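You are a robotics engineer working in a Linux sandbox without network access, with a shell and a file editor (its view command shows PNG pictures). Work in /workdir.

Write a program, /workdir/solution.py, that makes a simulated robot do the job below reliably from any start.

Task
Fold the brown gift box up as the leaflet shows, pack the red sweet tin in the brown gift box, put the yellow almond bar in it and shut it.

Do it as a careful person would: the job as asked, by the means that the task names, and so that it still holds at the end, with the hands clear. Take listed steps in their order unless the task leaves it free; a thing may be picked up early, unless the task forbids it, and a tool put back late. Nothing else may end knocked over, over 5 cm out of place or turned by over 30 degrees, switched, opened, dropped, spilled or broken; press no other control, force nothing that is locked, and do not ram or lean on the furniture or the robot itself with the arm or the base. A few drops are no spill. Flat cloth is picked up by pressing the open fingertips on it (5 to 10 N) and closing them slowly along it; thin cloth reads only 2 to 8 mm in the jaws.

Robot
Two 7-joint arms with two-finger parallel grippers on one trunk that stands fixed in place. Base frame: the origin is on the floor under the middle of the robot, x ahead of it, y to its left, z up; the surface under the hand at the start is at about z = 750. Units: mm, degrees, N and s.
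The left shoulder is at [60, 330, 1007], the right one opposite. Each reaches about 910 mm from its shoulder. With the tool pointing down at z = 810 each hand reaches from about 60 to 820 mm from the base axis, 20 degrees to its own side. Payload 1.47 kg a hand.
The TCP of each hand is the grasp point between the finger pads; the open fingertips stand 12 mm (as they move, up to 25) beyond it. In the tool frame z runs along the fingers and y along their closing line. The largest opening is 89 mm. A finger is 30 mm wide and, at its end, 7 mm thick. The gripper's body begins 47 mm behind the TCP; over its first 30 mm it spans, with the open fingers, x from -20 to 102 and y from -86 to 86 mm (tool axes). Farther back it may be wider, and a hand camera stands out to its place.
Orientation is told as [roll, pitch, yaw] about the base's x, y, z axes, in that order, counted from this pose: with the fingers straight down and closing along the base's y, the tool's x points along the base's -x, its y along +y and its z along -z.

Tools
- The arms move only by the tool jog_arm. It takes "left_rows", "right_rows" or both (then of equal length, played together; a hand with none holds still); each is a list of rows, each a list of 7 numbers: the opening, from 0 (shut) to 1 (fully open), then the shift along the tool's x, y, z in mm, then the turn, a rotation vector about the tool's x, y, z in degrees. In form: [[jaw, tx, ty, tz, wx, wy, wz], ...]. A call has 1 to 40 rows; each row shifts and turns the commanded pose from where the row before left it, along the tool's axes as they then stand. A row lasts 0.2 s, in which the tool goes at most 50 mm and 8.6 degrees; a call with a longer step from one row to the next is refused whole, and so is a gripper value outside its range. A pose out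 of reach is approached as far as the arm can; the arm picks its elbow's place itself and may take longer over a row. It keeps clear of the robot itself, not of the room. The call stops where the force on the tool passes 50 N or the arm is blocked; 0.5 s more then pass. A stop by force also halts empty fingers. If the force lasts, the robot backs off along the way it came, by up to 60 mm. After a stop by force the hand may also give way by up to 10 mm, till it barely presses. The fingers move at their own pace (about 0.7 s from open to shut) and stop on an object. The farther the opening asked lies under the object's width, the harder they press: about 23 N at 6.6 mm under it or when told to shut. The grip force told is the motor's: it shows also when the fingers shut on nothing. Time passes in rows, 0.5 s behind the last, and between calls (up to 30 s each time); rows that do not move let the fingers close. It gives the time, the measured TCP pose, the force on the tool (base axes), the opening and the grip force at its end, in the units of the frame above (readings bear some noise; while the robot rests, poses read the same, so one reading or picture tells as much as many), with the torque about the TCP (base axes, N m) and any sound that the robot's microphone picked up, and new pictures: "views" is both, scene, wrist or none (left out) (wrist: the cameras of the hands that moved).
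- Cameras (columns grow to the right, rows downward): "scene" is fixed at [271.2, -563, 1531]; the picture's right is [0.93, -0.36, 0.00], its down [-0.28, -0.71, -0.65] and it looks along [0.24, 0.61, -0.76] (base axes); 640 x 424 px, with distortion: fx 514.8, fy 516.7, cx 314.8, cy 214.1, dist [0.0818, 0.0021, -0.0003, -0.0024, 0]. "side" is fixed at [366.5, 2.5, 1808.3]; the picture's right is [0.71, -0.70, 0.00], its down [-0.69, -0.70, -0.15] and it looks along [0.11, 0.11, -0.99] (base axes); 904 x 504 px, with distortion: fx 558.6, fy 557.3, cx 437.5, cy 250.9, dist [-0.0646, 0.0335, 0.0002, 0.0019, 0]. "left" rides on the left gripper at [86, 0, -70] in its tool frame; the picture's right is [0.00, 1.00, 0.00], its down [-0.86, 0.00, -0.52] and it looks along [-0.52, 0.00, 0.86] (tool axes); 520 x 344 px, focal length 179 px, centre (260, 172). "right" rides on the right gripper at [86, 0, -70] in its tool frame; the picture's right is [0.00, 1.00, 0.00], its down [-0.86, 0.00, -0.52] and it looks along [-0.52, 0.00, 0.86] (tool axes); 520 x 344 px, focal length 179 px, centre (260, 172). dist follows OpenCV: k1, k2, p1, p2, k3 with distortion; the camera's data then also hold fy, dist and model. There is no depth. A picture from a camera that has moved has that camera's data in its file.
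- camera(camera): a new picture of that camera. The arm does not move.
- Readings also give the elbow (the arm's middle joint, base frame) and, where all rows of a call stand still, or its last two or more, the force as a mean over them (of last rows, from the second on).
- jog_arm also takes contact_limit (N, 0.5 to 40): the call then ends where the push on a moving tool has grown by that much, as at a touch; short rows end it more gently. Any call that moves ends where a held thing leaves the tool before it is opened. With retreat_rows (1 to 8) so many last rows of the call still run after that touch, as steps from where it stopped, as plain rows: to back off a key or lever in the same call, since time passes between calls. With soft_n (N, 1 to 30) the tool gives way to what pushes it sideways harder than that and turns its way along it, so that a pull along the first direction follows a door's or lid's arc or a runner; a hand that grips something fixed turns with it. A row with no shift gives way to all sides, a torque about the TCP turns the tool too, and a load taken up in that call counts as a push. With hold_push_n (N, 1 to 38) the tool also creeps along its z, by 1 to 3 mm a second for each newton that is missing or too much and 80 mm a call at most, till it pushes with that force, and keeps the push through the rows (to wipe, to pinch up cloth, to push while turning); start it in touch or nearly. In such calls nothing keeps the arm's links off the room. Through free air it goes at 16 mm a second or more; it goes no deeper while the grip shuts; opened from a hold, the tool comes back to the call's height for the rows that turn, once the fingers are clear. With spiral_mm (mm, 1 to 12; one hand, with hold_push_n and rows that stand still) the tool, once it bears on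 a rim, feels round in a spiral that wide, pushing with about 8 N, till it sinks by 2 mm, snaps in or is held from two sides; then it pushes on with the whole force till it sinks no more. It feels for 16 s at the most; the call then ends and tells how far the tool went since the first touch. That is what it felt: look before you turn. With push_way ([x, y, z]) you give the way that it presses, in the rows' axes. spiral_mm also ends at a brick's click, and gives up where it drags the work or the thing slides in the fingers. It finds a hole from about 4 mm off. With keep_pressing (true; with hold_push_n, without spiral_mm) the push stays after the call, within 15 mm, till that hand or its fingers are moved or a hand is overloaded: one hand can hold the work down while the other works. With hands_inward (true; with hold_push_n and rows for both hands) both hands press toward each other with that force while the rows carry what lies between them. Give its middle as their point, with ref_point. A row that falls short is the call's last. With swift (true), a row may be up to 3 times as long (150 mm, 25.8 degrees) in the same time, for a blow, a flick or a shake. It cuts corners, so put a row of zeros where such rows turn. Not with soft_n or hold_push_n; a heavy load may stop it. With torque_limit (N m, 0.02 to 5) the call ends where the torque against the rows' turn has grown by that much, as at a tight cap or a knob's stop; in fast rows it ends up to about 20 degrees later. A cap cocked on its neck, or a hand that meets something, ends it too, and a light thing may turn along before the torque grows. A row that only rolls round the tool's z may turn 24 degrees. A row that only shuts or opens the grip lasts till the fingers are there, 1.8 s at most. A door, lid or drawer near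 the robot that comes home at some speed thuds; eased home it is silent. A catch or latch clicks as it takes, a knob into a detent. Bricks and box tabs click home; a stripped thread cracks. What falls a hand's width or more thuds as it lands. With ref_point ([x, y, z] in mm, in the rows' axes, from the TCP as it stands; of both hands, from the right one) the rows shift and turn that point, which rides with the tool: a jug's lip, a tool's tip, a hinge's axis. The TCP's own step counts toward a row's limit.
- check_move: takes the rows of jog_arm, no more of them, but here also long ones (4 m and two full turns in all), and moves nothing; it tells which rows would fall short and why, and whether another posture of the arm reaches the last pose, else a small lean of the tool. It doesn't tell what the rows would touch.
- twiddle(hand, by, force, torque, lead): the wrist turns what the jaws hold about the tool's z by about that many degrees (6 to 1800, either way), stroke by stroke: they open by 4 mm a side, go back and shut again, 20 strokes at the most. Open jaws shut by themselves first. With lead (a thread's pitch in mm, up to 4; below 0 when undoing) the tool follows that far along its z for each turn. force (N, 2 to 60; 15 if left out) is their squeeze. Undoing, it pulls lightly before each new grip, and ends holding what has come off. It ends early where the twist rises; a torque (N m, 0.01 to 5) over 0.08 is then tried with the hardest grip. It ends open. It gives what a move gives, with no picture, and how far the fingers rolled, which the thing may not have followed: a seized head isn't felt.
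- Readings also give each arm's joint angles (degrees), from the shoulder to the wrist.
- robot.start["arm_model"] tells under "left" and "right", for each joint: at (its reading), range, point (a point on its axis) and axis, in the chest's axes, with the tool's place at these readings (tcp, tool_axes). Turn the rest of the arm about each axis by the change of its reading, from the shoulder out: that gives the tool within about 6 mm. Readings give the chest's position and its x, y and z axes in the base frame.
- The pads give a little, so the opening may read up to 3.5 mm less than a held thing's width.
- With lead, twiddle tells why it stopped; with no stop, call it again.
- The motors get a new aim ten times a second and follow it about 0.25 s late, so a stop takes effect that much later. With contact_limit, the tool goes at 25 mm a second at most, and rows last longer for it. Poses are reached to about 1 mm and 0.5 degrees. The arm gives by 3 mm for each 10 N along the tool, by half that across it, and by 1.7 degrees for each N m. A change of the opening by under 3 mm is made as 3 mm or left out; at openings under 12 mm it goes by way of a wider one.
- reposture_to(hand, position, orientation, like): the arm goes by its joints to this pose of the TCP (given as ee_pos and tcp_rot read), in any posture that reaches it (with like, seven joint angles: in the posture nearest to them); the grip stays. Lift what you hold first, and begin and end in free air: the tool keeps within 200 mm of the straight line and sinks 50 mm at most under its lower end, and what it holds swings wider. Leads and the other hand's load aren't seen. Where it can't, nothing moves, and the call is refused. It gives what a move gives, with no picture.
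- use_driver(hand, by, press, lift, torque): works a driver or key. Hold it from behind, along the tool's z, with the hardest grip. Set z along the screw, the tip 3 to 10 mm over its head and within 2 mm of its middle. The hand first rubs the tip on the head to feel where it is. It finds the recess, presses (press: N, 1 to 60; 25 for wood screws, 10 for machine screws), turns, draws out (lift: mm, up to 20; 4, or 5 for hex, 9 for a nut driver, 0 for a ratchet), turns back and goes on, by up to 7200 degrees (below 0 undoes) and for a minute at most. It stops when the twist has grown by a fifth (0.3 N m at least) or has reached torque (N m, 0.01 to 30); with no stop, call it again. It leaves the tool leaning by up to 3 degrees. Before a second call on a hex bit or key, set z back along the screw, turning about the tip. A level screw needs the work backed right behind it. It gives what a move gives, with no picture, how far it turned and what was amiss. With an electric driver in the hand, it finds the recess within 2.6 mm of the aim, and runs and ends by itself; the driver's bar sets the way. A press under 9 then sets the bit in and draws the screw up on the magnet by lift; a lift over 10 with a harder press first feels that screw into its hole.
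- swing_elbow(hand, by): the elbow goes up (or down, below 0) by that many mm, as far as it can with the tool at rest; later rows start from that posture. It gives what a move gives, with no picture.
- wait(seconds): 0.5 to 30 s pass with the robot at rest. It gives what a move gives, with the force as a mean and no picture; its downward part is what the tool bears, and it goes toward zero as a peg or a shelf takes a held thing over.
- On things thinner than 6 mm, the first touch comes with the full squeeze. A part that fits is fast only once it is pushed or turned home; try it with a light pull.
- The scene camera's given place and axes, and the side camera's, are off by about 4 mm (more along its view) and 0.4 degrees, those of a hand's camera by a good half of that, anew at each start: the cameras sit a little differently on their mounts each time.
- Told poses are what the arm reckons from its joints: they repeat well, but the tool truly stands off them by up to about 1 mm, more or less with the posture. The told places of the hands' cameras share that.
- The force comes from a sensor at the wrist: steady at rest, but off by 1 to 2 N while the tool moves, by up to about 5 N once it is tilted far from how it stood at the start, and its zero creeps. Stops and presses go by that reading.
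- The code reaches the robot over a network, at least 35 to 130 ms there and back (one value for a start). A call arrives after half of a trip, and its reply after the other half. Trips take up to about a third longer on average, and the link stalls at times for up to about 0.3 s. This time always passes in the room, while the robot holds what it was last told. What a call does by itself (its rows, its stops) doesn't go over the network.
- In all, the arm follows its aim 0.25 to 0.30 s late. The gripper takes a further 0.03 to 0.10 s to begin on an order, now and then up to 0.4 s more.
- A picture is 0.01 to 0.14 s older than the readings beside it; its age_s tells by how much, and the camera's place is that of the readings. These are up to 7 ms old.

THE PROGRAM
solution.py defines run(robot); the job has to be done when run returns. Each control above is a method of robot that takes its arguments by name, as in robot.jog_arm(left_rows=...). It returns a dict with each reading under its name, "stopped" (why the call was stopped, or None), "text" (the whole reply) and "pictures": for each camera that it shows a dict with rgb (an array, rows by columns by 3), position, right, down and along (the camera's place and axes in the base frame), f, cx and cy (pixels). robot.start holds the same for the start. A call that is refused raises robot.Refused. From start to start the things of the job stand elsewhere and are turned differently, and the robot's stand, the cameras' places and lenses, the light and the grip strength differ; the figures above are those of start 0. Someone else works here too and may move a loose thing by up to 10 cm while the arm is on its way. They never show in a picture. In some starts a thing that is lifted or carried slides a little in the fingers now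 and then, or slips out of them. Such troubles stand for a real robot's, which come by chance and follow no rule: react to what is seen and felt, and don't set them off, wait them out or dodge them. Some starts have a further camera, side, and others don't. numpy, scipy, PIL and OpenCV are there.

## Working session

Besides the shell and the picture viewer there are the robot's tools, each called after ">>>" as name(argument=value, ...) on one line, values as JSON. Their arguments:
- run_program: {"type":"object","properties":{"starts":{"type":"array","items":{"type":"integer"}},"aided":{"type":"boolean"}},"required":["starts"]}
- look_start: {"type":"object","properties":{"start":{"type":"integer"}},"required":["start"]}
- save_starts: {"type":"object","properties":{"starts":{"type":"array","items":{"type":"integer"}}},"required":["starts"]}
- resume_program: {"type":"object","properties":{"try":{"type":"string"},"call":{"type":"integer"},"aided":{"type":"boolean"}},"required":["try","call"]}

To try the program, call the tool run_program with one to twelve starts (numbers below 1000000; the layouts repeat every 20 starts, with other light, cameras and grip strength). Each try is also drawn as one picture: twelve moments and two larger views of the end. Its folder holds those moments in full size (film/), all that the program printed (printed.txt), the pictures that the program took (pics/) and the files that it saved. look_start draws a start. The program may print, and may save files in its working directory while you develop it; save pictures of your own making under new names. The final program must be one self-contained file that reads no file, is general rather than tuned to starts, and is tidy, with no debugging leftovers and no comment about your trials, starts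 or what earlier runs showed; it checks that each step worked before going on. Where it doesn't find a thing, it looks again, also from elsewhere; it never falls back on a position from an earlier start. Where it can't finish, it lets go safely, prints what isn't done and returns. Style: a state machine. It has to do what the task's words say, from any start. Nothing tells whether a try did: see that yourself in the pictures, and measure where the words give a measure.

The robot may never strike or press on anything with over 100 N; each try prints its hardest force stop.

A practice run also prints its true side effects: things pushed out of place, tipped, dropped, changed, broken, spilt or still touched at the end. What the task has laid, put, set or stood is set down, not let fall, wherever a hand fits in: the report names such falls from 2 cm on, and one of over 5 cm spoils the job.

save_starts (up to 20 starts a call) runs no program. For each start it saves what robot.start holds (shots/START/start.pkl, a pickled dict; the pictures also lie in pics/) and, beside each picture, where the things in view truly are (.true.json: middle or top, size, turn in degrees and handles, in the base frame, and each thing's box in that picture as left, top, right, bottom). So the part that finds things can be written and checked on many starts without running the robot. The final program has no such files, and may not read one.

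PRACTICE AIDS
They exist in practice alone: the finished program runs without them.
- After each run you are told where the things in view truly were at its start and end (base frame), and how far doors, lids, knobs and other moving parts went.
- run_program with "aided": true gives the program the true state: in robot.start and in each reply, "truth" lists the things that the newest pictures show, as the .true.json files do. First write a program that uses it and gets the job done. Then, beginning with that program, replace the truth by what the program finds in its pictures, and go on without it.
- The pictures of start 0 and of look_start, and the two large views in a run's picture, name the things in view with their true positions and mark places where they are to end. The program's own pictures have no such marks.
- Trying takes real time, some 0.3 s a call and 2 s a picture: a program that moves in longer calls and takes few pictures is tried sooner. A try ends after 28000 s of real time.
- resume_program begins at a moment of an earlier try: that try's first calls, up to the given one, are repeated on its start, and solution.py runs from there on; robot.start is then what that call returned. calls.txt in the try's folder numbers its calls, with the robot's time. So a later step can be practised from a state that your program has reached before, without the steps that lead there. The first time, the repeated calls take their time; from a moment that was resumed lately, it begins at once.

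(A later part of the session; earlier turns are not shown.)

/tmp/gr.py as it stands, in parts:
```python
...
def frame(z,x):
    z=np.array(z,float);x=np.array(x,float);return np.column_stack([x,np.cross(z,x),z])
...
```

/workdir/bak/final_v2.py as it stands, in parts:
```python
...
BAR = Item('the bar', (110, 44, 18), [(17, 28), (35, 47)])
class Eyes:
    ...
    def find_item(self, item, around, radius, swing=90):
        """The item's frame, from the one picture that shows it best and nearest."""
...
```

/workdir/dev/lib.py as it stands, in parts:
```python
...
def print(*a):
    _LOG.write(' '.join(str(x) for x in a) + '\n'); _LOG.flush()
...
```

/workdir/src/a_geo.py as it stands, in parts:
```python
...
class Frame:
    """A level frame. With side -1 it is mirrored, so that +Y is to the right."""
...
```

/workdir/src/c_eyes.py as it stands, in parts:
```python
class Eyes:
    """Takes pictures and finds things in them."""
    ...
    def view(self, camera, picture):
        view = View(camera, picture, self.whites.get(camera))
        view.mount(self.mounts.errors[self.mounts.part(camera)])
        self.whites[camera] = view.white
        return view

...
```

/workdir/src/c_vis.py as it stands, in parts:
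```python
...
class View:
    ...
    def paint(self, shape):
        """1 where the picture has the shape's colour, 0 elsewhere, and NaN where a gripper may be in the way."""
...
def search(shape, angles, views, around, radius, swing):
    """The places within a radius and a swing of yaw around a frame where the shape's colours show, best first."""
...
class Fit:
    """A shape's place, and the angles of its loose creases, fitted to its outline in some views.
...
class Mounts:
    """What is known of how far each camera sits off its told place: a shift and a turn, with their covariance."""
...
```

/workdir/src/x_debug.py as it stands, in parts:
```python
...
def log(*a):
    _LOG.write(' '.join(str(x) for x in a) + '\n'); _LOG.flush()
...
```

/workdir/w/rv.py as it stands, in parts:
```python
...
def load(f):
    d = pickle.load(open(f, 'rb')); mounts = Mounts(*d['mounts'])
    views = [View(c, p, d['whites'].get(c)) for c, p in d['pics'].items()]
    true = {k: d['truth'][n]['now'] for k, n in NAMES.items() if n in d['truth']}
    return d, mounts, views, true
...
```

```bash
cd /workdir; cp bak/final_v2.py solution.py; for s in 1483 1399; do echo == $s; sed -n '/-- check_packed/,$p' runs/047_start$s/log.txt | grep -v "BOX" | cut -c1-170 | head -75; done; sed -n '/-- check_packed/,$p' runs/047_start1420/log.txt | grep -n "STOP\|by_parking\|TROUB" | cut -c1-200;  grep -n "reposture" -B2 -A1 runs/047_start1420/joints.txt
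```

```text
== 1483
-- check_packed -1
   ITEM the tin [594.  206.  750.   92.3] err [-1.  -2.   0.3]
-- pick_up 1
  [194] t=279.7 pick_up:1129 l:F[0 0 0]w82.1   
  [195] t=281.0 pick_up:1131 l:F[0 1 0]w82.1   
   ITEM the tin [595.8 208.6 750.   92.2] err [0.8 0.6 0.2]
  [197] t=282.1 pick_up:1131 l:F[0 1 0]w82.1   
   ITEM the tin [596. 209. 750.  92.] err [1. 1. 0.]
  [199] t=282.9 pick_up:1137 l:F[0 0 0]w82.1   
  [200] t=284.5 pick_up:1138 l:F[0 1 0]w82.1   
  [201] t=286.2 pick_up:1140 l:F[0 0 0]w56.0   
-- put_in 1
  [202] t=292.6 put_in:1155 l:F[ 0 0 -1]w56.0 tin[ 501 -92 834 -180  0]  
   ITEM the tin None err 
  [208] t=294.6 put_in:1165 l:F[ 0 0 -1]w56.0 tin[ 506 -91 826 -180  0]  
  [209] t=298.2 put_in:1166 l:F[0 1 0]w56.0 tin[ 513 -92 763 -180  0] STOP stopped in row 3 (left hand): the force on the tool changed by as much as was asked; the c 
  [210] t=299.1 put_in:1170 l:F[0 0 0]w63.2   
  [211] t=300.7 push_aside:1186 l:F[0 0 0]w0.0   
  [212] t=301.9 push_aside:1187 l:F[1 0 1]w0.0 tin[515 -65 763 178  0]  
  [213] t=303.6 push_aside:1188 l:F[0 0 0]w0.0   
  [214] t=305.3 put_in:1175 l:F[0 1 0]w0.0   
  [215] t=306.3 put_in:1176 l:F[0 0 0]w0.0   
-- check_packed 1
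   ITEM the tin [517.4 -57.8 750.   -0.2] err [2.4 7.2 1.8]
   ITEM the bar [ 600.1 -408.   750.    90.6] err [0.1 2.  0.6]
-- pick_up -1
  [220] t=314.0 pick_up:1129 r:F[0 0 1]w69.9   
  [221] t=315.3 pick_up:1131 r:F[0 0 0]w69.9   
   ITEM the bar [ 601.  -410.3  750.   -90.1] err [ 1.  -0.3 -0.1]
  [223] t=316.4 pick_up:1131 r:F[ 0 0 -1]w69.9 bar[ 608 -469 759 -90  0]  
   ITEM the bar [ 609.6 -468.   750.   -89.7] err [1.6 1.  0.3]
TROUBLE the bar is no longer where it was
-- recover -1
  [225] t=318.4 clear_hands:772 r:F[0 0 0]w69.9 bar[ 610 -483 759 -90  0]  
  [226] t=320.4 clear_hands:774 r:F[0 0 0]w0.0   
  [227] t=321.4 clear_hands:774 l:F[0 0 0]w0.0   
-- check_packed -1
   ITEM the bar [ 609.8 -479.9  750.   -89.5] err [-0.2  3.1  0.5]
-- pick_up -1
  [232] t=329.4 pick_up:1129 r:F[0 0 0]w69.9   
  [233] t=330.6 pick_up:1131 r:F[0 0 0]w69.9   
   ITEM the bar [ 611.7 -482.   750.   -90. ] err [1.7 1.  0. ]
  [235] t=331.7 pick_up:1131 r:F[0 0 0]w69.9   
   ITEM the bar [ 611.6 -482.4  750.   -89.8] err [1.6 0.6 0.2]
  [237] t=332.5 pick_up:1137 r:F[0 0 0]w69.9   
  [238] t=334.1 pick_up:1138 r:F[0 0 0]w69.9   
  [239] t=335.8 pick_up:1140 r:F[0 0 0]w44.1   
-- put_in -1
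  [240] t=342.2 put_in:1155 r:F[ 0 0 -1]w44.1 bar[ 495 -127 835  0  0]  
   ITEM the bar [ 494.5 -125.7  825.9   -0.2] err [-0.5  1.3 -0.2]
  [246] t=344.1 put_in:1165 r:F[ 0 0 -1]w44.1 bar[ 499 -127 827  0  0]  
  [247] t=347.6 put_in:1166 r:F[-1 0 2]w44.1 bar[ 505 -125 765  0  0] STOP stopped in row 3 (right hand): the force on the tool changed by as much as was asked; the  
  [248] t=348.6 put_in:1170 r:F[-1 0 0]w51.3   
  [249] t=350.1 put_in:1174 r:F[0 0 0]w51.3   
  [250] t=351.6 put_in:1175 r:F[0 0 0]w0.0   
  [251] t=352.6 put_in:1176 r:F[0 0 0]w0.0   
-- check_packed -1
   ITEM the bar [ 510.9 -130.5  750.    -0. ] err [ 5.9 -5.5 -0. ]
-- check_shut -1
-- shut -1
  [256] t=359.4 shut:1234 l:F[0 0 0]w0.0 r:F[0 0 0]w56.0   
  [257] t=360.2 shut:1237 l:F[0 0 0]w0.0   
  [258] t=361.4 shut:1238 l:F[-4 4 22]w0.0   
  [259] t=366.2 shut:1240 r:F[ 0 -1 2]w40.3 lid=69 tuck=103  
  [260] t=367.5 shut:1242 l:F[0 0 0]w0.0   
  [265] t=370.2 shut:1246 r:F[2 0 2]w40.3 lid=88 tuck=92  
  [266] t=371.8 shut:1247 r:F[2 0 6]w40.9 lid=91 tuck=89  
  [267] t=372.9 shut:1250 r:F[ 0 -1 0]w40.0   
  [268] t=375.3 shut:1251 l:F[0 0 0]w0.0 r:F[0 0 1]w40.0   
  [269] t=378.9 shut:1252    
-- check_shut -1
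END 378.9 back=91 front=89 Lbear=90 Lfear=90 Linner=89 Lwing=103 Louter=90 Ltop=90 lid=91 Rbear=90 Rfear=90 Rinner=89 Rwing=100 Router=90 Rtop=91 tuck=89
== 1399
-- check_packed 1
   ITEM the tin [498.6 310.5 750.   64.1] err [-2.4 -1.5  0.1]
-- pick_up 1
  [189] t=270.9 pick_up:1129 l:F[0 0 0]w81.9   
  [190] t=272.2 pick_up:1131 l:F[1 0 0]w81.9   
   ITEM the tin [501.4 310.6 750.   64.1] err [ 0.4 -1.4  0.1]
  [192] t=273.4 pick_up:1131 l:F[ 1 0 -1]w81.9   
   ITEM the tin [501.4 310.8 750.   63.8] err [ 0.4 -1.2 -0.2]
  [194] t=274.3 pick_up:1137 l:F[0 0 0]w81.9   
  [195] t=275.9 pick_up:1138 l:F[1 0 0]w81.9   
  [196] t=277.5 pick_up:1140 l:F[0 1 4]w55.9   
-- put_in 1
  [197] t=282.9 put_in:1155 l:F[ 0 1 -1]w55.9 tin[444 50 833 179  0]  
   ITEM the tin [440.4  48.3 823.8  -0.3] err [-3.6 -1.7  0.7]
  [203] t=284.9 put_in:1165 l:F[ 0 1 -1]w55.9 tin[451 50 824 179  0]  
  [204] t=288.3 put_in:1166 l:F[0 1 0]w55.9 tin[455 50 763 179  0] STOP stopped in row 3 (left hand): the force on the tool changed by as much as was asked; the c 
  [205] t=289.4 put_in:1170 l:F[1 1 0]w63.2   
  [206] t=290.8 push_aside:1186 l:F[1 1 0]w0.0   
  [207] t=292.0 push_aside:1187 l:F[1 1 1]w0.0 tin[457 79 763 173  0]  
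  [208] t=293.6 push_aside:1188 l:F[1 1 0]w0.0   
  [209] t=295.4 put_in:1175 l:F[0 0 1]w0.0   
  [210] t=296.4 put_in:1176 l:F[0 0 0]w0.0   
-- check_packed 1
   ITEM the tin [456.9  85.1 750.   -0.4] err [-0.1  6.1  6.6]
   ITEM the bar [ 498.1 -304.   750.    82. ] err [1.1 1.  1. ]
-- pick_up -1
  [215] t=305.3 pick_up:1129 r:F[0 0 0]w69.9   
  [216] t=306.6 pick_up:1131 r:F[0 0 0]w69.9   
   ITEM the bar [ 498.1 -306.   750.   -98.2] err [ 1.1 -1.   0.8]
  [218] t=307.7 pick_up:1131 r:F[0 0 0]w69.9   
   ITEM the bar None err 
TROUBLE the bar is no longer where it was
-- recover -1
  [220] t=309.6 clear_hands:772 r:F[0 0 0]w69.9   
  [221] t=312.0 clear_hands:774 r:F[0 0 0]w0.0   
  [222] t=313.0 clear_hands:774 l:F[0 0 0]w0.0   
-- check_packed -1
   ITEM the bar [ 494.8 -303.   750.    79.6] err [-2.2  2.  -1.4]
-- pick_up -1
  [227] t=320.9 pick_up:1129 r:F[0 0 0]w69.9   
  [228] t=322.3 pick_up:1131 r:F[ 0 -1 0]w69.9   
   ITEM the bar [ 498.3 -305.8  750.   -98.4] err [ 1.3 -0.8  0.6]
  [230] t=323.4 pick_up:1131 r:F[0 0 0]w69.9   
   ITEM the bar [ 498.4 -306.3  750.   -98.6] err [ 1.4 -1.3  0.4]
  [232] t=324.4 pick_up:1137 r:F[0 0 0]w69.9   
  [233] t=326.0 pick_up:1138 r:F[0 0 0]w69.9   
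  [234] t=327.8 pick_up:1140 r:F[-1 0 1]w43.9   
-- put_in -1
  [235] t=334.4 put_in:1155 r:F[ 0 0 -1]w43.9 bar[435 13 834 -1  0]  
   ITEM the bar [433.7  13.3 825.1  -1. ] err [-1.3  0.3  0. ]
  [241] t=336.4 put_in:1165 r:F[ 0 -1 -1]w43.9 bar[442 14 826 -1  0]  
  [242] t=339.9 put_in:1166 r:F[0 0 1]w43.9 bar[449 14 762 -1  0] STOP stopped in row 3 (right hand): the force on the tool changed by as much as was asked; the  
  [243] t=340.9 put_in:1170 r:F[0 0 0]w51.2   
  [244] t=342.4 put_in:1174 r:F[0 0 0]w51.2   
  [245] t=343.9 put_in:1175 r:F[0 0 0]w0.0   
  [246] t=344.9 put_in:1176 r:F[0 0 0]w0.0   
-- check_packed -1
   ITEM the bar [452.7   3.8 750.   -2.2] err [  3.7 -10.2  -1.2]
-- check_shut -1
-- shut -1
  [251] t=350.8 shut:1234 l:F[0 1 0]w55.9 r:F[0 0 0]w0.0   
  [252] t=351.6 shut:1237 r:F[0 0 0]w0.0   
  [253] t=352.8 shut:1238 r:F[-2 -2 21]w0.0   
  [254] t=357.6 shut:1240 l:F[2 1 2]w40.0 back=91 lid=70 tuck=103  
  [255] t=358.8 shut:1242 r:F[0 0 0]w0.0   
  [260] t=361.8 shut:1246 l:F[ 0 -1 3]w39.5 lid=88 tuck=92  
  [261] t=363.4 shut:1247 l:F[0 0 6]w40.0 lid=91 tuck=89  
  [262] t=364.6 shut:1250 l:F[0 0 1]w39.5   
  [263] t=367.0 shut:1251 l:F[0 1 1]w39.5 r:F[ 0 -1 0]w0.0   
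  [264] t=370.5 shut:1252    
-- check_shut 1
END 370.5 back=91 front=89 Lbear=90 Lfear=90 Linner=89 Lwing=100 Louter=90 Ltop=90 lid=91 Rbear=90 Rfear=90 Rinner=89 Rwing=103 Router=90 Rtop=91 tuck=89
18:  [204] t=299.4 put_in:1166 l:F[-1 0 2]w56.0 tin[463 75 763 180  0] STOP stopped in row 3 (left hand): the force on the tool changed by as much as was asked; the c 
24:  [210] t=306.6 by_parking:715 l:F[-1 0 0]w0.0   ['left hand out of reach, approached as far as the arm can: row 1 (row 1: joint 1, 7 at its end (1 is at the shoulder); sh']
25:  [211] t=310.0 by_parking:716    
45:  [232] t=338.3 put_in:1166 r:F[0 0 1]w43.9 bar[456 37 762  0  0] STOP stopped in row 3 (right hand): the force on the tool changed by as much as was asked; the  
126-209 jog_arm t=305.8 L [ 175   33 -152  158   24   42 -176] [371. 201. 901.] R [  89  -59  -65  138  -45   74 -132] [ 415. -238.  943.]
127-210 jog_arm t=306.6 L [ 175   32 -154  158   21   43 -176] [376. 211. 904.] R [  89  -59  -65  138  -45   74 -132] [ 415. -238.  943.]
128:211 reposture_to t=310.0 L [  52  -34  -47  117  -24   88 -169] [ 426.  410. 1081.] R [  89  -59  -65  138  -45   74 -132] [ 415. -238.  943.]
129-212 jog_arm t=311.2 L [  59  -38  -61  138  -25   65 -165] [425. 353. 943.] R [  89  -59  -65  138  -45   74 -132] [ 415. -238.  943.]
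```

```bash
cd /workdir
cat > solution.py <<'E'
def run(robot):
    print(robot.start['stopped']); print(robot.start['text'][:1100])
E
cat > w/tinstat.py <<'E'
import glob,pickle,sys,numpy as np
for d in sorted(g for a in sys.argv[1:] for g in glob.glob(a)):
    ps=sorted(glob.glob(d+'/item*.pkl')); T=pickle.load(open(ps[-1],'rb'))['truth']
    f=T.get('front wall'); b=T.get('back wall'); L=T.get('left outer wall'); R=T.get('right outer wall')
    c=(np.array(L['centre'][:2])+R['centre'][:2])/2; y=np.array(L['centre'][:2])-R['centre'][:2]; y=y/np.linalg.norm(y); x=np.array([y[1],-y[0]]); yaw=np.degrees(np.arctan2(x[1],x[0]))
    o=[]
    for n in ('red sweet tin','yellow almond bar'):
        p=np.array(T[n]['centre'][:2])-c; o.append('%5.1f %5.1f yaw %5.1f'%(p@x,p@y,(T[n]['yaw']-yaw+90)%180-90))
    print(d[5:],' | '.join(o),T['red sweet tin'].get('size'),[round(T[k]['now']) for k in('left lid wing','right lid wing')])
E
python3 w/tinstat.py 'runs/045_*' 'runs/047_*'; sed -n '/^TIN\b/,+6p' src/c_vis.py; grep -n "class Item" -A14 src/c_vis.py; sed -n '/^class View/,/^def search/p' src/c_vis.py | head -75
```

```text
TIN = Item('the tin', (92, 56, 20), [(-65, 19)], corner=6, lid=5, faintest=0.06)
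BAR = Item('the bar', (110, 44, 18), [(17, 28), (35, 47)])
60:class Item(Shape):
61-    """A small block to be packed. Where only its lid is coloured, `lid` is that lid's height."""
62-
63-    def __init__(self, name, size, hues, corner=0, lid=0, **colour):
64-        self.name, (self.length, self.width, height) = name, size
65-        x, y = self.length / 2, self.width / 2
66-        half = [(-x, y - corner), (corner - x, y), (x - corner, y), (x, y - corner)] if corner else [(-x, y), (x, y)]
67-        panels = {'top': (None, (0, 0), (1, 0), across(*half))}
68-        for s in () if lid else (1, -1):
69-            panels['end', s] = ('top', (s * x, 0), (s, 0), across((s * x, y), (s * (x + height), y)))
70-            panels['side', s] = ('top', (0, s * y), (0, s),
71-                                 [(-x, s * y), (x, s * y), (x, s * (y + height)), (-x, s * (y + height))])
72-        self.angles = {name: -90 for name in panels if name != 'top'}
73-        super().__init__(panels, hues, height - lid / 2, lid, **colour)
74-
class View:
    """A picture, with the place of its camera. Its colours are taken relative to the table's white."""

    def __init__(self, camera, picture, white=None):
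        self.camera, self.picture, self.on_hand = camera, picture, camera in SIDE
        self.told_axes = np.array([picture[key] for key in ('right', 'down', 'along')], float).T
        self.mount(np.zeros(6))
        smooth = cv2.GaussianBlur(picture['rgb'].astype(np.float32), (0, 0), 0.7)
        red, green, blue = np.log(smooth + 4).transpose(2, 0, 1)
        tones = np.array([red - blue, green - blue, blue])
        if white is None:
            table = grid_of(np.arange(400, 700, 10.0), np.arange(-450, 450, 10.0), TABLE)
            seen = np.array([self.sample(tone, table) for tone in tones]).T
            seen = seen[~np.isnan(seen[:, 0])]
            white = np.median(seen[seen[:, 2] >= np.median(seen[:, 2])], 0) if len(seen) else vec(0, 0, 5.2)
        self.white = white
        redness, greenness, self.light = tones - white[:, None, None]
        self.hue, self.colour = np.degrees(np.arctan2(greenness, redness)), np.hypot(redness, greenness)

    def mount(self, error):
        """Correct the camera's place by a shift and a turn in its own axes."""
        self.place = self.picture['position'] + self.told_axes @ error[:3]
        self.axes = self.told_axes @ turn(*error[3:])

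    def sample(self, image, points):
        """The image's values where these points show; NaN where they are out of view."""
        local = (points - self.place) @ self.axes
        x, y = np.moveaxis(local[..., :2] / np.maximum(local[..., 2:], 1e-3), -1, 0)
        k1, k2, p1, p2, k3 = self.picture.get('dist', np.zeros(5))
        r2 = np.minimum(x * x + y * y, 4)
        bulge = 1 + r2 * (k1 + r2 * (k2 + r2 * k3))
        fx, fy = self.picture['f'], self.picture.get('fy', self.picture['f'])
        column = (x * bulge + 2 * p1 * x * y + p2 * (r2 + 2 * x * x)) * fx + self.picture['cx']
        row = (y * bulge + p1 * (r2 + 2 * y * y) + 2 * p2 * x * y) * fy + self.picture['cy']
        return ndimage.map_coordinates(image, [row - 0.5, column - 0.5], order=1, cval=np.nan)

    def paint(self, shape):
        """1 where the picture has the shape's colour, 0 elsewhere, and NaN where a gripper may be in the way."""
        within = np.max([np.minimum(self.hue - low, high - self.hue) for low, high in shape.hues], 0)
        paint = np.clip((self.colour / shape.faintest - 1) / 0.875, 0, 1) * np.clip(within / 3 + 0.5, 0, 1)
        paint[(self.light < -1.4) & (self.colour < 0.3)] = np.nan
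        if self.on_hand:
            paint[int(0.85 * len(paint)):] = np.nan
        return paint


def search(shape, angles, views, around, radius, swing):Traceback (most recent call last):
  File "/workdir/w/tinstat.py", line 3, in <module>
    ps=sorted(glob.glob(d+'/item*.pkl')); T=pickle.load(open(ps[-1],'rb'))['truth']
                                                             ~~^^^^
IndexError: list index out of range
```

>>> resume_program(try="046_start1420", call=211, aided=false)

```text
start 1420: the program ran to its end; ended at 308 s after 0 calls; force stops 0; side effects: none; picture: runs/048_start1420/film.png
truly, at the start (base frame, mm): brown gift box middle [467.0, 54.0, 751.0], turned -83.0 degrees; red sweet tin middle [487.0, 353.0, 760.0], turned -94.0 degrees; brown gift box inside top [471.0, 54.0, 753.0], turned -83.0 degrees; yellow almond bar middle [494.0, -253.0, 759.0], turned -91.0 degrees; brown gift box left front ear middle [358.0, 165.0, 751.0], turned to -0.0 degrees (shut 90.0, open 0.0); brown gift box left outer wall middle [451.0, 183.0, 751.0], turned to 0.0 degrees (shut 90.0, open 0.0); brown gift box left wall top middle [447.0, 217.0, 751.0], turned to 0.0 degrees (shut 90.0, open 0.0); brown gift box right front ear middle [388.0, -80.0, 751.0], turned to -0.0 degrees (shut 90.0, open 0.0); brown gift box front wall middle [372.0, 42.0, 751.0], turned to 0.0 degrees (shut 90.0, open 0.0); brown gift box left inner wall middle [442.0, 251.0, 751.0], turned to 0.0 degrees (shut 90.0, open 0.0); brown gift box right outer wall middle [482.0, -75.0, 751.0], turned to 0.0 degrees (shut 90.0, open 0.0); brown gift box right wall top middle [487.0, -110.0, 751.0], turned to 0.0 degrees (shut 90.0, open 0.0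); brown gift box right inner wall middle [491.0, -144.0, 751.0], turned to 0.0 degrees (shut 90.0, open 0.0); brown gift box left back ear middle [545.0, 188.0, 751.0], turned to 0.0 degrees (shut 90.0, open 0.0); brown gift box right back ear middle [575.0, -57.0, 751.0], turned to 0.0 degrees (shut 90.0, open 0.0); brown gift box back wall middle [562.0, 65.0, 751.0], turned to -0.0 degrees (shut 90.0, open 0.0)
truly, at the end (base frame, mm): brown gift box middle [451.0, 61.0, 751.0], turned -92.0 degrees; red sweet tin middle [463.0, 98.0, 763.0], turned 176.0 degrees; brown gift box inside top [455.0, 61.0, 753.0], turned -92.0 degrees; yellow almond bar middle [494.0, -253.0, 759.0], turned -91.0 degrees; brown gift box right lid wing middle [490.0, -22.0, 878.0], turned to 103.2 degrees (shut 90.0, open 0.0); brown gift box right wall top middle [448.0, -34.0, 815.0], turned to 89.7 degrees (shut 90.0, open 0.0); brown gift box right outer wall middle [448.0, -37.0, 783.0], turned to 89.6 degrees (shut 90.0, open 0.0); brown gift box right front ear middle [413.0, -33.0, 782.0], turned to 89.6 degrees (shut 90.0, open 0.0); brown gift box right inner wall middle [448.0, -30.0, 784.0], turned to 89.6 degrees (shut 90.0, open 0.0); brown gift box right back ear middle [483.0, -35.0, 782.0], turned to 89.6 degrees (shut 90.0, open 0.0); brown gift box tuck flap middle [492.0, 60.0, 953.0], turned to 61.2 degrees (shut 90.0, open 0.0); brown gift box lid middle [515.0, 59.0, 877.0], turned to -0.7 degrees (shut 90.0, open 0.0); brown gift box left lid wing middle [494.0, 143.0, 878.0], turned to 99.8 degrees (shut 90.0, open 0.0); brown gift box front wall middle [387.0, 63.0, 783.0], turned to 90.1 degrees (shut 90.0, open 0.0); brown gift box back wall middle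 [515.0, 59.0, 783.0], turned to 90.1 degrees (shut 90.0, open 0.0); brown gift box left wall top middle [453.0, 156.0, 814.0], turned to 92.0 degrees (shut 90.0, open 0.0)
truly, parts that move: brown gift box left front ear turns from 90 (shut) to 0 (open) degrees: -0 at the start, -14.2 to 166 on the way, 89.6 at the end; brown gift box left outer wall turns from 90 (shut) to 0 (open) degrees: 0 at the start, 0 to 90.4 on the way, 89.6 at the end; brown gift box left wall top turns from 90 (shut) to 0 (open) degrees: 0 at the start, -0.3 to 99.1 on the way, 92 at the end; brown gift box right front ear turns from 90 (shut) to 0 (open) degrees: -0 at the start, -14.2 to 164.7 on the way, 89.6 at the end; brown gift box front wall turns from 90 (shut) to 0 (open) degrees: 0 at the start, 0 to 141.8 on the way, 90.1 at the end; brown gift box left inner wall turns from 90 (shut) to 0 (open) degrees: 0 at the start, 0 to 109.4 on the way, 87.4 at the end; brown gift box right outer wall turns from 90 (shut) to 0 (open) degrees: 0 at the start, 0 to 90.4 on the way, 89.6 at the end; brown gift box right wall top turns from 90 (shut) to 0 (open) degrees: 0 at the start, 0 to 92.9 on the way, 89.7 at the end
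None
clock: 308.0
left_ee_pos: [430.2, 408.1, 1080.4]
left_tcp_rot: [0.2, 0.0, -0.1]
left_force: [-0.4, 0.0, 0.5]
left_torque: [-0.01, -0.07, 0.0]
left_gripper_width: 0.0
left_grip_force: 19.5
left_joint angles: [52.6, -33.3, -47.7, 116.6, -24.1, 87.5, -168.9]
left_elbow: [11.0, 458.1, 1270.9]
right_ee_pos: [409.1, -241.9, 943.4]
right_tcp_rot: [10.0, 0.1, 0.3]
right_force: [-0.4, -0.4, 0.1]
right_torque: [0.06, -0.05, 0.0]
right_gripper_width: 43.9
right_grip_force: 0.2
right_joint angles: [85.9, -57.0, -63.6, 139.5, -42.8, 72.7, -132.3]
right_elbow: [90.1, -565.9, 1185.9]
chest position: [-0.0, -0.1, 1006.9]
chest axes: [[1.0, 0.0001, 0.0001], [-0.0001, 1.0, 0.0], [-0.0001, 0.0, 1.0]]
```

```bash
cd /workdir; cp bak/final_v2.py solution.py; sed -i "s#ps=sorted(glob.glob(d+'/item\*.pkl')); T=#ps=sorted(glob.glob(d+'/item*.pkl'))\n    if not ps: continue\n    T=#" w/tinstat.py; python3 w/tinstat.py 'runs/045_*' 'runs/047_*'
python3 - <<'E'
import re
def L(d):
    r=[l.split() for l in open(f'/workdir/runs/{d}/calls.txt')]; t=[0]+[float(x[1]) for x in r]
    return [(int(x[0]),x[3],round(t[i+1]-t[i],1)) for i,x in enumerate(r)]
def groups(c):
    g=[[]]
    for x in c:
        if x[1]=='camera':
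            if g[-1]: g.append([])
        else: g[-1].append(x)
    return g
where={int(m[1]):m[2] for l in open('/workdir/runs/047_start1420/log.txt') if (m:=re.match(r'\s+\[(\d+)\] t=\S+ (\S+)',l))}
for a,b in zip(groups(L('046_start1420')),groups(L('047_start1420'))):
    if len(a)!=len(b) or any(abs(x[2]-y[2])>0.55 for x,y in zip(a[1:],b[1:])):
        print([(x[0],x[2]) for x in a]); print('   ',[(where.get(x[0]),x[2]) for x in b])
E
```

```text
045_start1189  10.2  43.0 yaw  -4.9 |   3.8 -24.7 yaw   0.1 [92.0, 56.0, 20.0] [100, 103]
045_start212  11.2  41.2 yaw  -3.8 |   5.5 -25.9 yaw   0.2 [92.0, 56.0, 20.0] [103, 100]
045_start233  13.0  41.5 yaw  -6.0 |   5.0 -25.5 yaw   0.0 [92.0, 56.0, 20.0] [100, 103]
045_start254   9.0  41.5 yaw  -2.0 |   2.0 -25.5 yaw   0.0 [92.0, 56.0, 20.0] [101, 103]
045_start275  13.6  41.6 yaw  -6.4 |   2.2 -23.5 yaw  -0.4 [92.0, 56.0, 20.0] [103, 100]
045_start296  13.2  39.1 yaw  -1.7 |   3.3 -22.6 yaw   0.3 [92.0, 56.0, 20.0] [100, 103]
045_start317  12.3  35.6 yaw  -5.7 |   1.6 -24.5 yaw   0.3 [92.0, 56.0, 20.0] [100, 103]
045_start338  12.3  42.6 yaw  -3.7 |   2.6 -24.5 yaw   0.3 [92.0, 56.0, 20.0] [100, 103]
045_start359  14.6  40.7 yaw  -6.4 |   4.3 -26.5 yaw   0.6 [92.0, 56.0, 20.0] [100, 103]
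047_start1399  10.9  40.7 yaw  -6.1 |   3.9 -25.4 yaw  -0.1 [92.0, 56.0, 20.0] [100, 103]
047_start1420  12.6  42.6 yaw  -6.4 |   3.2 -24.5 yaw   0.6 [92.0, 56.0, 20.0] [100, 103]
047_start1483  13.0  39.5 yaw  -2.0 |   2.0 -21.5 yaw   0.0 [92.0, 56.0, 20.0] [103, 101]
[(33, 5.8), (34, 1.0), (35, 0.8), (36, 1.8), (37, 1.0), (38, 1.0), (39, 0.8), (40, 2.2), (41, 0.8), (42, 1.4), (43, 3.6), (44, 1.2), (45, 2.6), (46, 0.8), (47, 1.4)]
    [('raise_back:879', 5.8), ('raise_back:883', 1.0), ('raise_back:884', 1.3), ('raise_back:885', 1.0), ('raise_back:886', 1.0), ('raise_back:888', 1.0), ('raise_back:889', 1.4), ('raise_back:893', 2.2), ('raise_back:893', 0.8), ('raise_back:893', 1.4), ('raise_back:894', 3.6), ('raise_back:895', 1.2), ('raise_back:896', 2.6), ('raise_back:896', 0.8), ('raise_back:896', 1.4)]
[(102, 1.7), (103, 3.4), (104, 1.6), (105, 2.0), (106, 5.4), (107, 2.8)]
    [('fold_ears:946', 1.7), ('fold_ears:947', 3.4), ('fold_ears:949', 1.7), ('fold_ears:950', 2.1), ('fold_ears:952', 5.4), ('fold_ears:955', 2.2)]
[(112, 5.4), (113, 1.2), (114, 1.2), (115, 1.3), (116, 1.2)]
    [('hold_front_wall:723', 4.8), ('raise_side:994', 1.2), ('raise_side:995', 1.2), ('raise_side:997', 2.0), ('raise_side:998', 1.3)]
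[(121, 4.6), (122, 1.0)]
    [('raise_side:1003', 4.5), ('raise_side:1004', 1.8)]
[(141, 2.2), (142, 1.6), (143, 1.2), (144, 1.2), (145, 1.8), (146, 1.2)]
    [('hold_front_wall:729', 2.4), ('hold_front_wall:731', 1.6), ('raise_side:994', 1.2), ('raise_side:995', 2.0), ('raise_side:997', 1.8), ('raise_side:998', 1.2)]
[(171, 9.7), (172, 2.4), (173, 2.8), (174, 2.0), (175, 2.7), (176, 3.5), (177, 1.8), (178, 1.4), (179, 1.5), (180, 3.4), (181, 1.8), (182, 3.6), (183, 1.8), (184, 2.6)]
    [('fold_lid_flaps:1082', 9.3), ('fold_lid_flaps:1085', 2.4), ('fold_lid_flaps:1087', 2.8), ('fold_lid_flaps:1089', 1.2), ('fold_lid_flaps:1090', 2.8), ('crease_wing:1077', 3.4), ('crease_wing:1078', 2.2), ('fold_lid_flaps:1093', 1.4), ('fold_lid_flaps:1094', 2.2), ('crease_wing:1077', 3.4), ('crease_wing:1078', 1.8), ('fold_lid_flaps:1096', 3.5), ('fold_lid_flaps:1097', 1.8), ('fold_lid_flaps:1098', 3.4)]
[(241, 5.6), (242, 0.8), (243, 1.2), (244, 2.7), (245, 2.8), (246, 1.2)]
    [('shut:1234', 6.0), ('shut:1237', 0.8), ('shut:1238', 1.2), ('shut:1240', 4.8), ('shut:1242', 1.2)]
[(251, 2.6), (252, 1.6), (253, 1.0), (254, 3.2), (255, 3.5)]
    [('shut:1246', 2.7), ('shut:1247', 1.6), ('shut:1250', 1.0), ('shut:1251', 2.4), ('shut:1252', 3.6)]
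```

```bash
cd /workdir
cat > solution.py <<'E'
def run(robot):
    print(robot.start['stopped']); print('\n'.join(l for l in robot.start['text'].split('\n') if 'joint' not in l and 'elbow' not in l and 'chest' not in l)[:1100])
E
cat > w/closeup.py <<'E'
import sys,pickle,glob
for f in ('a_geo','c_vis','c_eyes'): exec(open(f'/workdir/src/{f}.py').read())
from PIL import Image
d=pickle.load(open(sys.argv[1],'rb')); item=globals()[sys.argv[2]]
E=Eyes.__new__(Eyes); E.mounts=Mounts(*d['mounts']); E.whites=dict(d['whites']); E.views=[E.view(c,q) for c,q in d['pics'].items()]
v=E.views[0]; a=d['around']; ar=Frame(a[0],a[1],a[3],1,a[2])
for s in (ar,*islice(search(item,item.angles,[v],ar,20,12),3)):
    f=Fit(item,[v],s,item.angles,{},E.mounts); print(f.frame.origin.round(1),round(f.frame.yaw,1),f.matched,f.missed,round(f.share,2),dict(f.hits),dict(f.misses))
p=np.nan_to_num(v.paint(item),nan=.5); rgb=v.picture['rgb']
Image.fromarray(np.hstack([rgb,np.dstack([p*255]*3).astype('uint8')])).save('/workdir/w/closeup.png')
print('white',v.white)
for r,c in ((200,260),(230,260),(260,260),(170,260),(140,260)): print(r,c,rgb[r,c],v.hue[r,c].round(),v.colour[r,c].round(2))
E
ls runs/047_start1399/item*; python3 w/closeup.py runs/047_start1399/item219.pkl BAR; sed -n '/^class Fit/,$p' src/c_vis.py
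```

```text
runs/047_start1399/item188.pkl
runs/047_start1399/item191.pkl
runs/047_start1399/item193.pkl
runs/047_start1399/item202.pkl
runs/047_start1399/item214.pkl
runs/047_start1399/item217.pkl
runs/047_start1399/item219.pkl
runs/047_start1399/item226.pkl
runs/047_start1399/item229.pkl
runs/047_start1399/item231.pkl
runs/047_start1399/item240.pkl
runs/047_start1399/item250.pkl
[ 498.3 -306.4  750. ] -98.4 44 72 0.38 {'top': 13, ('side', 1): 5, ('end', -1): 13, ('side', -1): 13} {'top': 33, ('end', 1): 12, ('side', 1): 17, ('end', -1): 1, ('side', -1): 9}
[ 498.3 -306.4  750. ] -98.5 44 72 0.38 {'top': 13, ('side', 1): 5, ('end', -1): 13, ('side', -1): 13} {'top': 33, ('end', 1): 12, ('side', 1): 17, ('end', -1): 1, ('side', -1): 9}
white [4.1898012e-02 4.4260016e-03 5.5011272e+00]
200 260 [255 255 176] 48.0 0.5
230 260 [255 255 255] -173.0 0.04
260 260 [255 253 253] -176.0 0.04
170 260 [252 251 155] 47.0 0.64
140 260 [176 119  94] 22.0 0.61
class Fit:
    """A shape's place, and the angles of its loose creases, fitted to its outline in some views.
    The errors of the cameras' mounts are fitted along, starting from what is known of them."""

    def __init__(self, shape, views, frame, angles, loose, mounts):
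        creases, known = list(loose), len(mounts.errors)
        guess = np.r_[mounts.errors, frame.origin[:2], frame.yaw, [angles.get(name, 0) for name in creases]]
        prior = np.diag(np.r_[np.zeros(known), 1 / vec(60, 60, 30, *loose.values()) ** 2])
        prior[:known, :known] = np.linalg.inv(mounts.doubt)
        paints, state = [view.paint(shape) for view in views], guess.copy()
        for reach in (20, 16, 12, 9, 6, 5, 4, 4, None):
            self.frame = Frame(*state[known:known + 3], z=frame.origin[2])
            self.angles = {**angles, **dict(zip(creases, state[known + 3:]))}
            if reach is None:
                break
            placed = shape.placed(self.frame, self.angles)
            normal, pull, self.hits, self.misses = prior.copy(), prior @ (guess - state), Counter(), Counter()
            for view, paint in zip(views, paints):
                own = mounts.part(view.camera)
                view.mount(state[own])
                points, names, pixel, errors = outline_errors(shape, placed, view, paint, reach)
                slope = pixel / (pixel ** 2).sum(1, keepdims=True)

                def turning(centre, axis):
                    return np.radians(np.cross(points - centre, slope) @ axis)

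                rates = np.zeros((len(points), len(state)))
                rates[:, own] = -np.c_[slope @ view.axes, turning(view.place, view.axes)]
                rates[:, known:known + 3] = np.c_[slope[:, :2], turning(self.frame.origin, vec(0, 0, 1))]
                for k, crease in enumerate(creases):
                    (axes, origin), (_, at, (dx, dy), _) = placed[crease], shape.panels[crease]
                    moved = {name: shape.hangs_on(name, crease) for name in placed}
                    rates[:, known + 3 + k] = (turning(origin + axes @ vec(*at, 0), axes @ vec(dy, -dx, 0))
                                               * [moved[name] for name in names])
                found = np.isfinite(errors)
                weights = 1 / (1 + (errors[found] / (reach / 4)) ** 2) / (reach / 1.6) ** 2
                normal += rates[found].T * weights @ rates[found]
                pull += rates[found].T * weights @ errors[found]
                self.hits.update(compress(names, np.abs(errors) < 2))
                self.misses.update(compress(names, np.abs(errors) >= 2))
            doubt = np.linalg.inv(normal)
            state += doubt @ pull
        self.mounts = Mounts(state[:known], doubt[:known, :known])
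        self.matched, self.missed = sum(self.hits.values()), sum(self.misses.values())
        self.share = self.matched / max(self.matched + self.missed, 1)
        self.score = self.matched - self.missed / 2

    def support(self, panels):
        """How well the pictures bear out the outlines of these panels."""
        return sum(self.hits[name] - self.misses[name] / 2 for name in panels)


class Mounts:
    """What is known of how far each camera sits off its told place: a shift and a turn, with their covariance."""

    CAMERAS = {'left': 0.6, 'right': 0.6, 'scene': 1, 'side': 1}

    def __init__(self, errors=None, doubt=None):
        usual = np.concatenate([size * vec(3, 3, 5, 0.35, 0.35, 0.35) for size in self.CAMERAS.values()])
        self.errors = 0 * usual if errors is None else errors
        self.doubt = np.diag(usual ** 2) if doubt is None else doubt + np.diag((usual * 0.1) ** 2)

    def part(self, camera):
        first = 6 * list(self.CAMERAS).index(camera)
        return slice(first, first + 6)


BOX = Shape(PANELS, [(24, 36)], 1.5, 3)
TIN = Item('the tin', (92, 56, 20), [(-65, 19)], corner=6, lid=5, faintest=0.06)
BAR = Item('the bar', (110, 44, 18), [(17, 28), (35, 47)])
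```

>>> resume_program(try="046_start1420", call=244, aided=false)

```text
start 1420: the program ran to its end; ended at 354 s after 0 calls; force stops 0; side effects: gift box lid is still touched; gift box right roll is still touched; picture: runs/049_start1420/film.png
truly, at the start (base frame, mm): brown gift box middle [467.0, 54.0, 751.0], turned -83.0 degrees; red sweet tin middle [487.0, 353.0, 760.0], turned -94.0 degrees; brown gift box inside top [471.0, 54.0, 753.0], turned -83.0 degrees; yellow almond bar middle [494.0, -253.0, 759.0], turned -91.0 degrees; brown gift box left front ear middle [358.0, 165.0, 751.0], turned to -0.0 degrees (shut 90.0, open 0.0); brown gift box left outer wall middle [451.0, 183.0, 751.0], turned to 0.0 degrees (shut 90.0, open 0.0); brown gift box left wall top middle [447.0, 217.0, 751.0], turned to 0.0 degrees (shut 90.0, open 0.0); brown gift box right front ear middle [388.0, -80.0, 751.0], turned to -0.0 degrees (shut 90.0, open 0.0); brown gift box front wall middle [372.0, 42.0, 751.0], turned to 0.0 degrees (shut 90.0, open 0.0); brown gift box left inner wall middle [442.0, 251.0, 751.0], turned to 0.0 degrees (shut 90.0, open 0.0); brown gift box right outer wall middle [482.0, -75.0, 751.0], turned to 0.0 degrees (shut 90.0, open 0.0); brown gift box right wall top middle [487.0, -110.0, 751.0], turned to 0.0 degrees (shut 90.0, open 0.0); brown gift box right inner wall middle [491.0, -144.0, 751.0], turned to 0.0 degrees (shut 90.0, open 0.0); brown gift box left back ear middle [545.0, 188.0, 751.0], turned to 0.0 degrees (shut 90.0, open 0.0); brown gift box right back ear middle [575.0, -57.0, 751.0], turned to 0.0 degrees (shut 90.0, open 0.0); brown gift box back wall middle [562.0, 65.0, 751.0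], turned to -0.0 degrees (shut 90.0, open 0.0)
truly, at the end (base frame, mm): brown gift box middle [451.0, 61.0, 751.0], turned -92.0 degrees; red sweet tin middle [464.0, 99.0, 763.0], turned 176.0 degrees; brown gift box inside top [455.0, 61.0, 753.0], turned -92.0 degrees; yellow almond bar middle [452.0, 37.0, 762.0], turned -1.0 degrees; brown gift box right wall top middle [448.0, -33.0, 814.0], turned to 89.7 degrees (shut 90.0, open 0.0); brown gift box right lid wing middle [444.0, -20.0, 814.0], turned to 103.0 degrees (shut 90.0, open 0.0); brown gift box tuck flap middle [393.0, 63.0, 827.0], turned to 103.0 degrees (shut 90.0, open 0.0); brown gift box right outer wall middle [448.0, -37.0, 783.0], turned to 90.4 degrees (shut 90.0, open 0.0); brown gift box right inner wall middle [448.0, -30.0, 783.0], turned to 89.6 degrees (shut 90.0, open 0.0); brown gift box lid middle [454.0, 61.0, 835.0], turned to 69.7 degrees (shut 90.0, open 0.0); brown gift box front wall middle [387.0, 63.0, 783.0], turned to 89.9 degrees (shut 90.0, open 0.0); brown gift box left lid wing middle [448.0, 144.0, 813.0], turned to 99.7 degrees (shut 90.0, open 0.0); brown gift box left wall top middle [453.0, 156.0, 814.0], turned to 92.0 degrees (shut 90.0, open 0.0); brown gift box left inner wall middle [453.0, 153.0, 783.0], turned to 87.4 degrees (shut 90.0, open 0.0); brown gift box left outer wall middle [453.0, 160.0, 783.0], turned to 89.6 degrees (shut 90.0, open 0.0); brown gift box back wall middle [514.0, 60.0, 783.0], turned to 91.2 degrees (shut 90.0, open 0.0)
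truly, parts that move: brown gift box left front ear turns from 90 (shut) to 0 (open) degrees: -0 at the start, -0 to -0 on the way, -0 at the end; brown gift box left outer wall turns from 90 (shut) to 0 (open) degrees: 0 at the start, 0 to 89.6 on the way, 89.6 at the end; brown gift box left wall top turns from 90 (shut) to 0 (open) degrees: 0 at the start, 0 to 92 on the way, 92 at the end; brown gift box right front ear turns from 90 (shut) to 0 (open) degrees: -0 at the start, -0 to -0 on the way, -0 at the end; brown gift box front wall turns from 90 (shut) to 0 (open) degrees: 0 at the start, 0 to 90.1 on the way, 89.9 at the end; brown gift box left inner wall turns from 90 (shut) to 0 (open) degrees: 0 at the start, 0 to 87.4 on the way, 87.4 at the end; brown gift box right outer wall turns from 90 (shut) to 0 (open) degrees: 0 at the start, 0 to 90.4 on the way, 90.4 at the end; brown gift box right wall top turns from 90 (shut) to 0 (open) degrees: 0 at the start, 0 to 89.7 on the way, 89.7 at the end
None
clock: 354.2
left_ee_pos: [401.6, 61.7, 871.1]
left_tcp_rot: [-0.2, 0.3, 88.5]
left_force: [0.0, 0.8, 2.2]
left_torque: [-0.03, -0.19, -0.01]
left_gripper_width: 40.0
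left_grip_force: 0.6
right_ee_pos: [425.8, -48.4, 831.1]
right_tcp_rot: [58.8, -0.6, -1.6]
right_force: [-4.0, -4.2, 24.2]
right_still pressing with: 25
right_torque: [0.39, 0.1, 0.05]
right_gripper_width: 0.0
right_grip_force: 19.1
```

View /workdir/w/closeup.png

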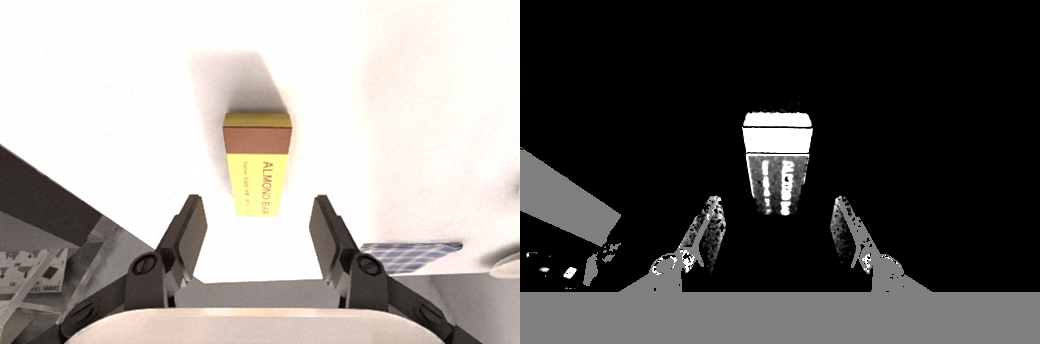

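```bash
cd /workdir; cp bak/final_v2.py solution.py
cat > w/bartest.py <<'E'
import sys,pickle,glob
for f in ('a_geo','c_vis','c_eyes'): exec(open(f'/workdir/src/{f}.py').read())
from multiprocessing import Pool
cv2.setNumThreads(1)
def one(p):
    d=pickle.load(open(p,'rb')); a=d['around']; ar=Frame(a[0],a[1],a[3],1,a[2]); t=d['truth'].get('yellow almond bar')
    if not t: return
    close=len(d['pics'])==1
    if close and (np.linalg.norm(ar.origin[:2]-t['centre'][:2])>15 or abs(ar.origin[2]+9-t['centre'][2])>15): return
    out=[]
    for top in (47,52):
        BAR.hues=[(17,28),(35,top)]
        E=Eyes.__new__(Eyes); E.mounts=Mounts(*d['mounts']); E.whites=dict(d['whites']); E.views=[E.view(c,q) for c,q in d['pics'].items()]
        f=E.find_item(BAR,ar,*((20,12) if close else (480,90)))
        out.append(round(float(np.linalg.norm(f.origin[:2]-t['centre'][:2])),1) if f else 999)
    return p[5:],close,out
if __name__=='__main__':
    with Pool() as P: R=[r for r in P.map(one,sorted(p for g in sys.argv[1:] for p in glob.glob(g))) if r]
    for c in (True,False):
        e=np.array([r[2] for r in R if r[1]==c]); print('close' if c else 'far',len(e),'median',np.median(e,0),'>13:',(e>13).sum(0))
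    print([r for r in R if abs(r[2][0]-r[2][1])>3 or r[2][1]>13])
E
time python3 w/bartest.py 'runs/047_*/item*.pkl' 'runs/045_*/item*.pkl' 'runs/041_*/item*.pkl'
```

```text
close 75 median [1.1 1.1] >13: [3 2]
far 77 median [1.2 1.1] >13: [3 3]
[('041_start121/item233.pkl', True, [999, 999]), ('041_start135/item226.pkl', True, [999, 999]), ('041_start135/item235.pkl', False, [13.8, 13.8]), ('045_start275/item219.pkl', False, [13.7, 13.7]), ('045_start296/item222.pkl', False, [15.9, 15.9]), ('047_start1399/item219.pkl', True, [999, 1.6])]
real	3m16.078s
user	6m8.221s
sys	0m15.700s
```

```bash
cd /workdir; sed -i 's/\[(17, 28), (35, 47)\]/[(17, 28), (35, 52)]/' src/c_vis.py; python3 w/closeup.py runs/041_start121/item233.pkl BAR | head -3 | cut -c1-200; cp w/closeup.png /tmp/a.png; python3 w/closeup.py runs/041_start135/item226.pkl BAR | head -3 | cut -c1-200; python3 -c "
from PIL import Image
a=Image.open('/tmp/a.png');b=Image.open('/workdir/w/closeup.png');o=Image.new('RGB',(1040,688));o.paste(a,(0,0));o.paste(b,(0,344));o.save('/workdir/w/closeup2.png')"; grep -n -B3 -A3 "bar None" runs/041_start121/log.txt runs/041_start135/log.txt | cut -c1-150
```

```text
[475.    8.9 823.8] -1.0 62 52 0.54 {'top': 24, ('end', 1): 8, ('side', 1): 7, ('end', -1): 11, ('side', -1): 12} {'top': 22, ('end', 1): 2, ('side', 1): 15, ('end', -1): 3, ('side', -1): 10}
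[475.    8.9 823.8] -1.1 62 52 0.54 {'top': 24, ('end', 1): 8, ('side', 1): 7, ('end', -1): 11, ('side', -1): 12} {'top': 22, ('end', 1): 2, ('side', 1): 15, ('end', -1): 3, ('side', -1): 10}
white [1.4182968e-03 1.5514374e-02 5.0736036e+00]
[484.8 -45.7 824.9] -0.3 50 60 0.45 {'top': 16, ('side', 1): 10, ('end', -1): 13, ('side', -1): 11} {'top': 28, ('end', 1): 10, ('side', 1): 10, ('end', -1): 1, ('side', -1): 11}
[473.  -44.6 824.9] -2.2 57 53 0.52 {'top': 27, ('end', 1): 10, ('side', 1): 12, ('end', -1): 1, ('side', -1): 7} {'top': 17, ('side', 1): 8, ('end', -1): 13, ('side', -1): 15}
white [0.06489661 0.01290005 5.3810763 ]
runs/041_start121/log.txt-209--- put_in -1
runs/041_start121/log.txt-210-  [228] t=333.0 put_in:1112 r:F[1 0 0]w43.9 bar[475  9 833 -1  0]  
runs/041_start121/log.txt-211-   BOX [482.3  32.   -0.3] err [ 0.3 -2.  -0.3] 1179/1442 
runs/041_start121/log.txt:212:   ITEM the bar None err 
runs/041_start121/log.txt-213-  [234] t=335.1 put_in:1122 r:F[0 0 0]w43.9 bar[478  9 824  0  0]  
runs/041_start121/log.txt-214-  [235] t=338.6 put_in:1123 r:F[0 0 1]w43.9 bar[485  9 762  0  0] STOP stopped in row 3 (right hand): the force on the t
runs/041_start121/log.txt-215-  [236] t=339.6 put_in:1127 r:F[0 0 1]w51.1   
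--
runs/041_start135/log.txt-206--- put_in -1
runs/041_start135/log.txt-207-  [221] t=333.0 put_in:1112 r:F[ 0 0 -1]w44.1 bar[486 -45 831  0  3]  
runs/041_start135/log.txt-208-   BOX [495.7 -20.4   0.3] err [-0.3 -1.4  0.3] 1057/1376 
runs/041_start135/log.txt:209:   ITEM the bar None err 
runs/041_start135/log.txt-210-  [227] t=335.4 put_in:1122 r:F[0 0 0]w44.1 bar[491 -44 823  1  3]  
runs/041_start135/log.txt-211-  [228] t=338.8 put_in:1123 r:F[0 0 0]w44.1 bar[496 -44 764  0  2] STOP stopped in row 3 (right hand): the force on the 
runs/041_start135/log.txt-212-  [229] t=339.8 put_in:1127 r:F[0 0 0]w51.2   
```

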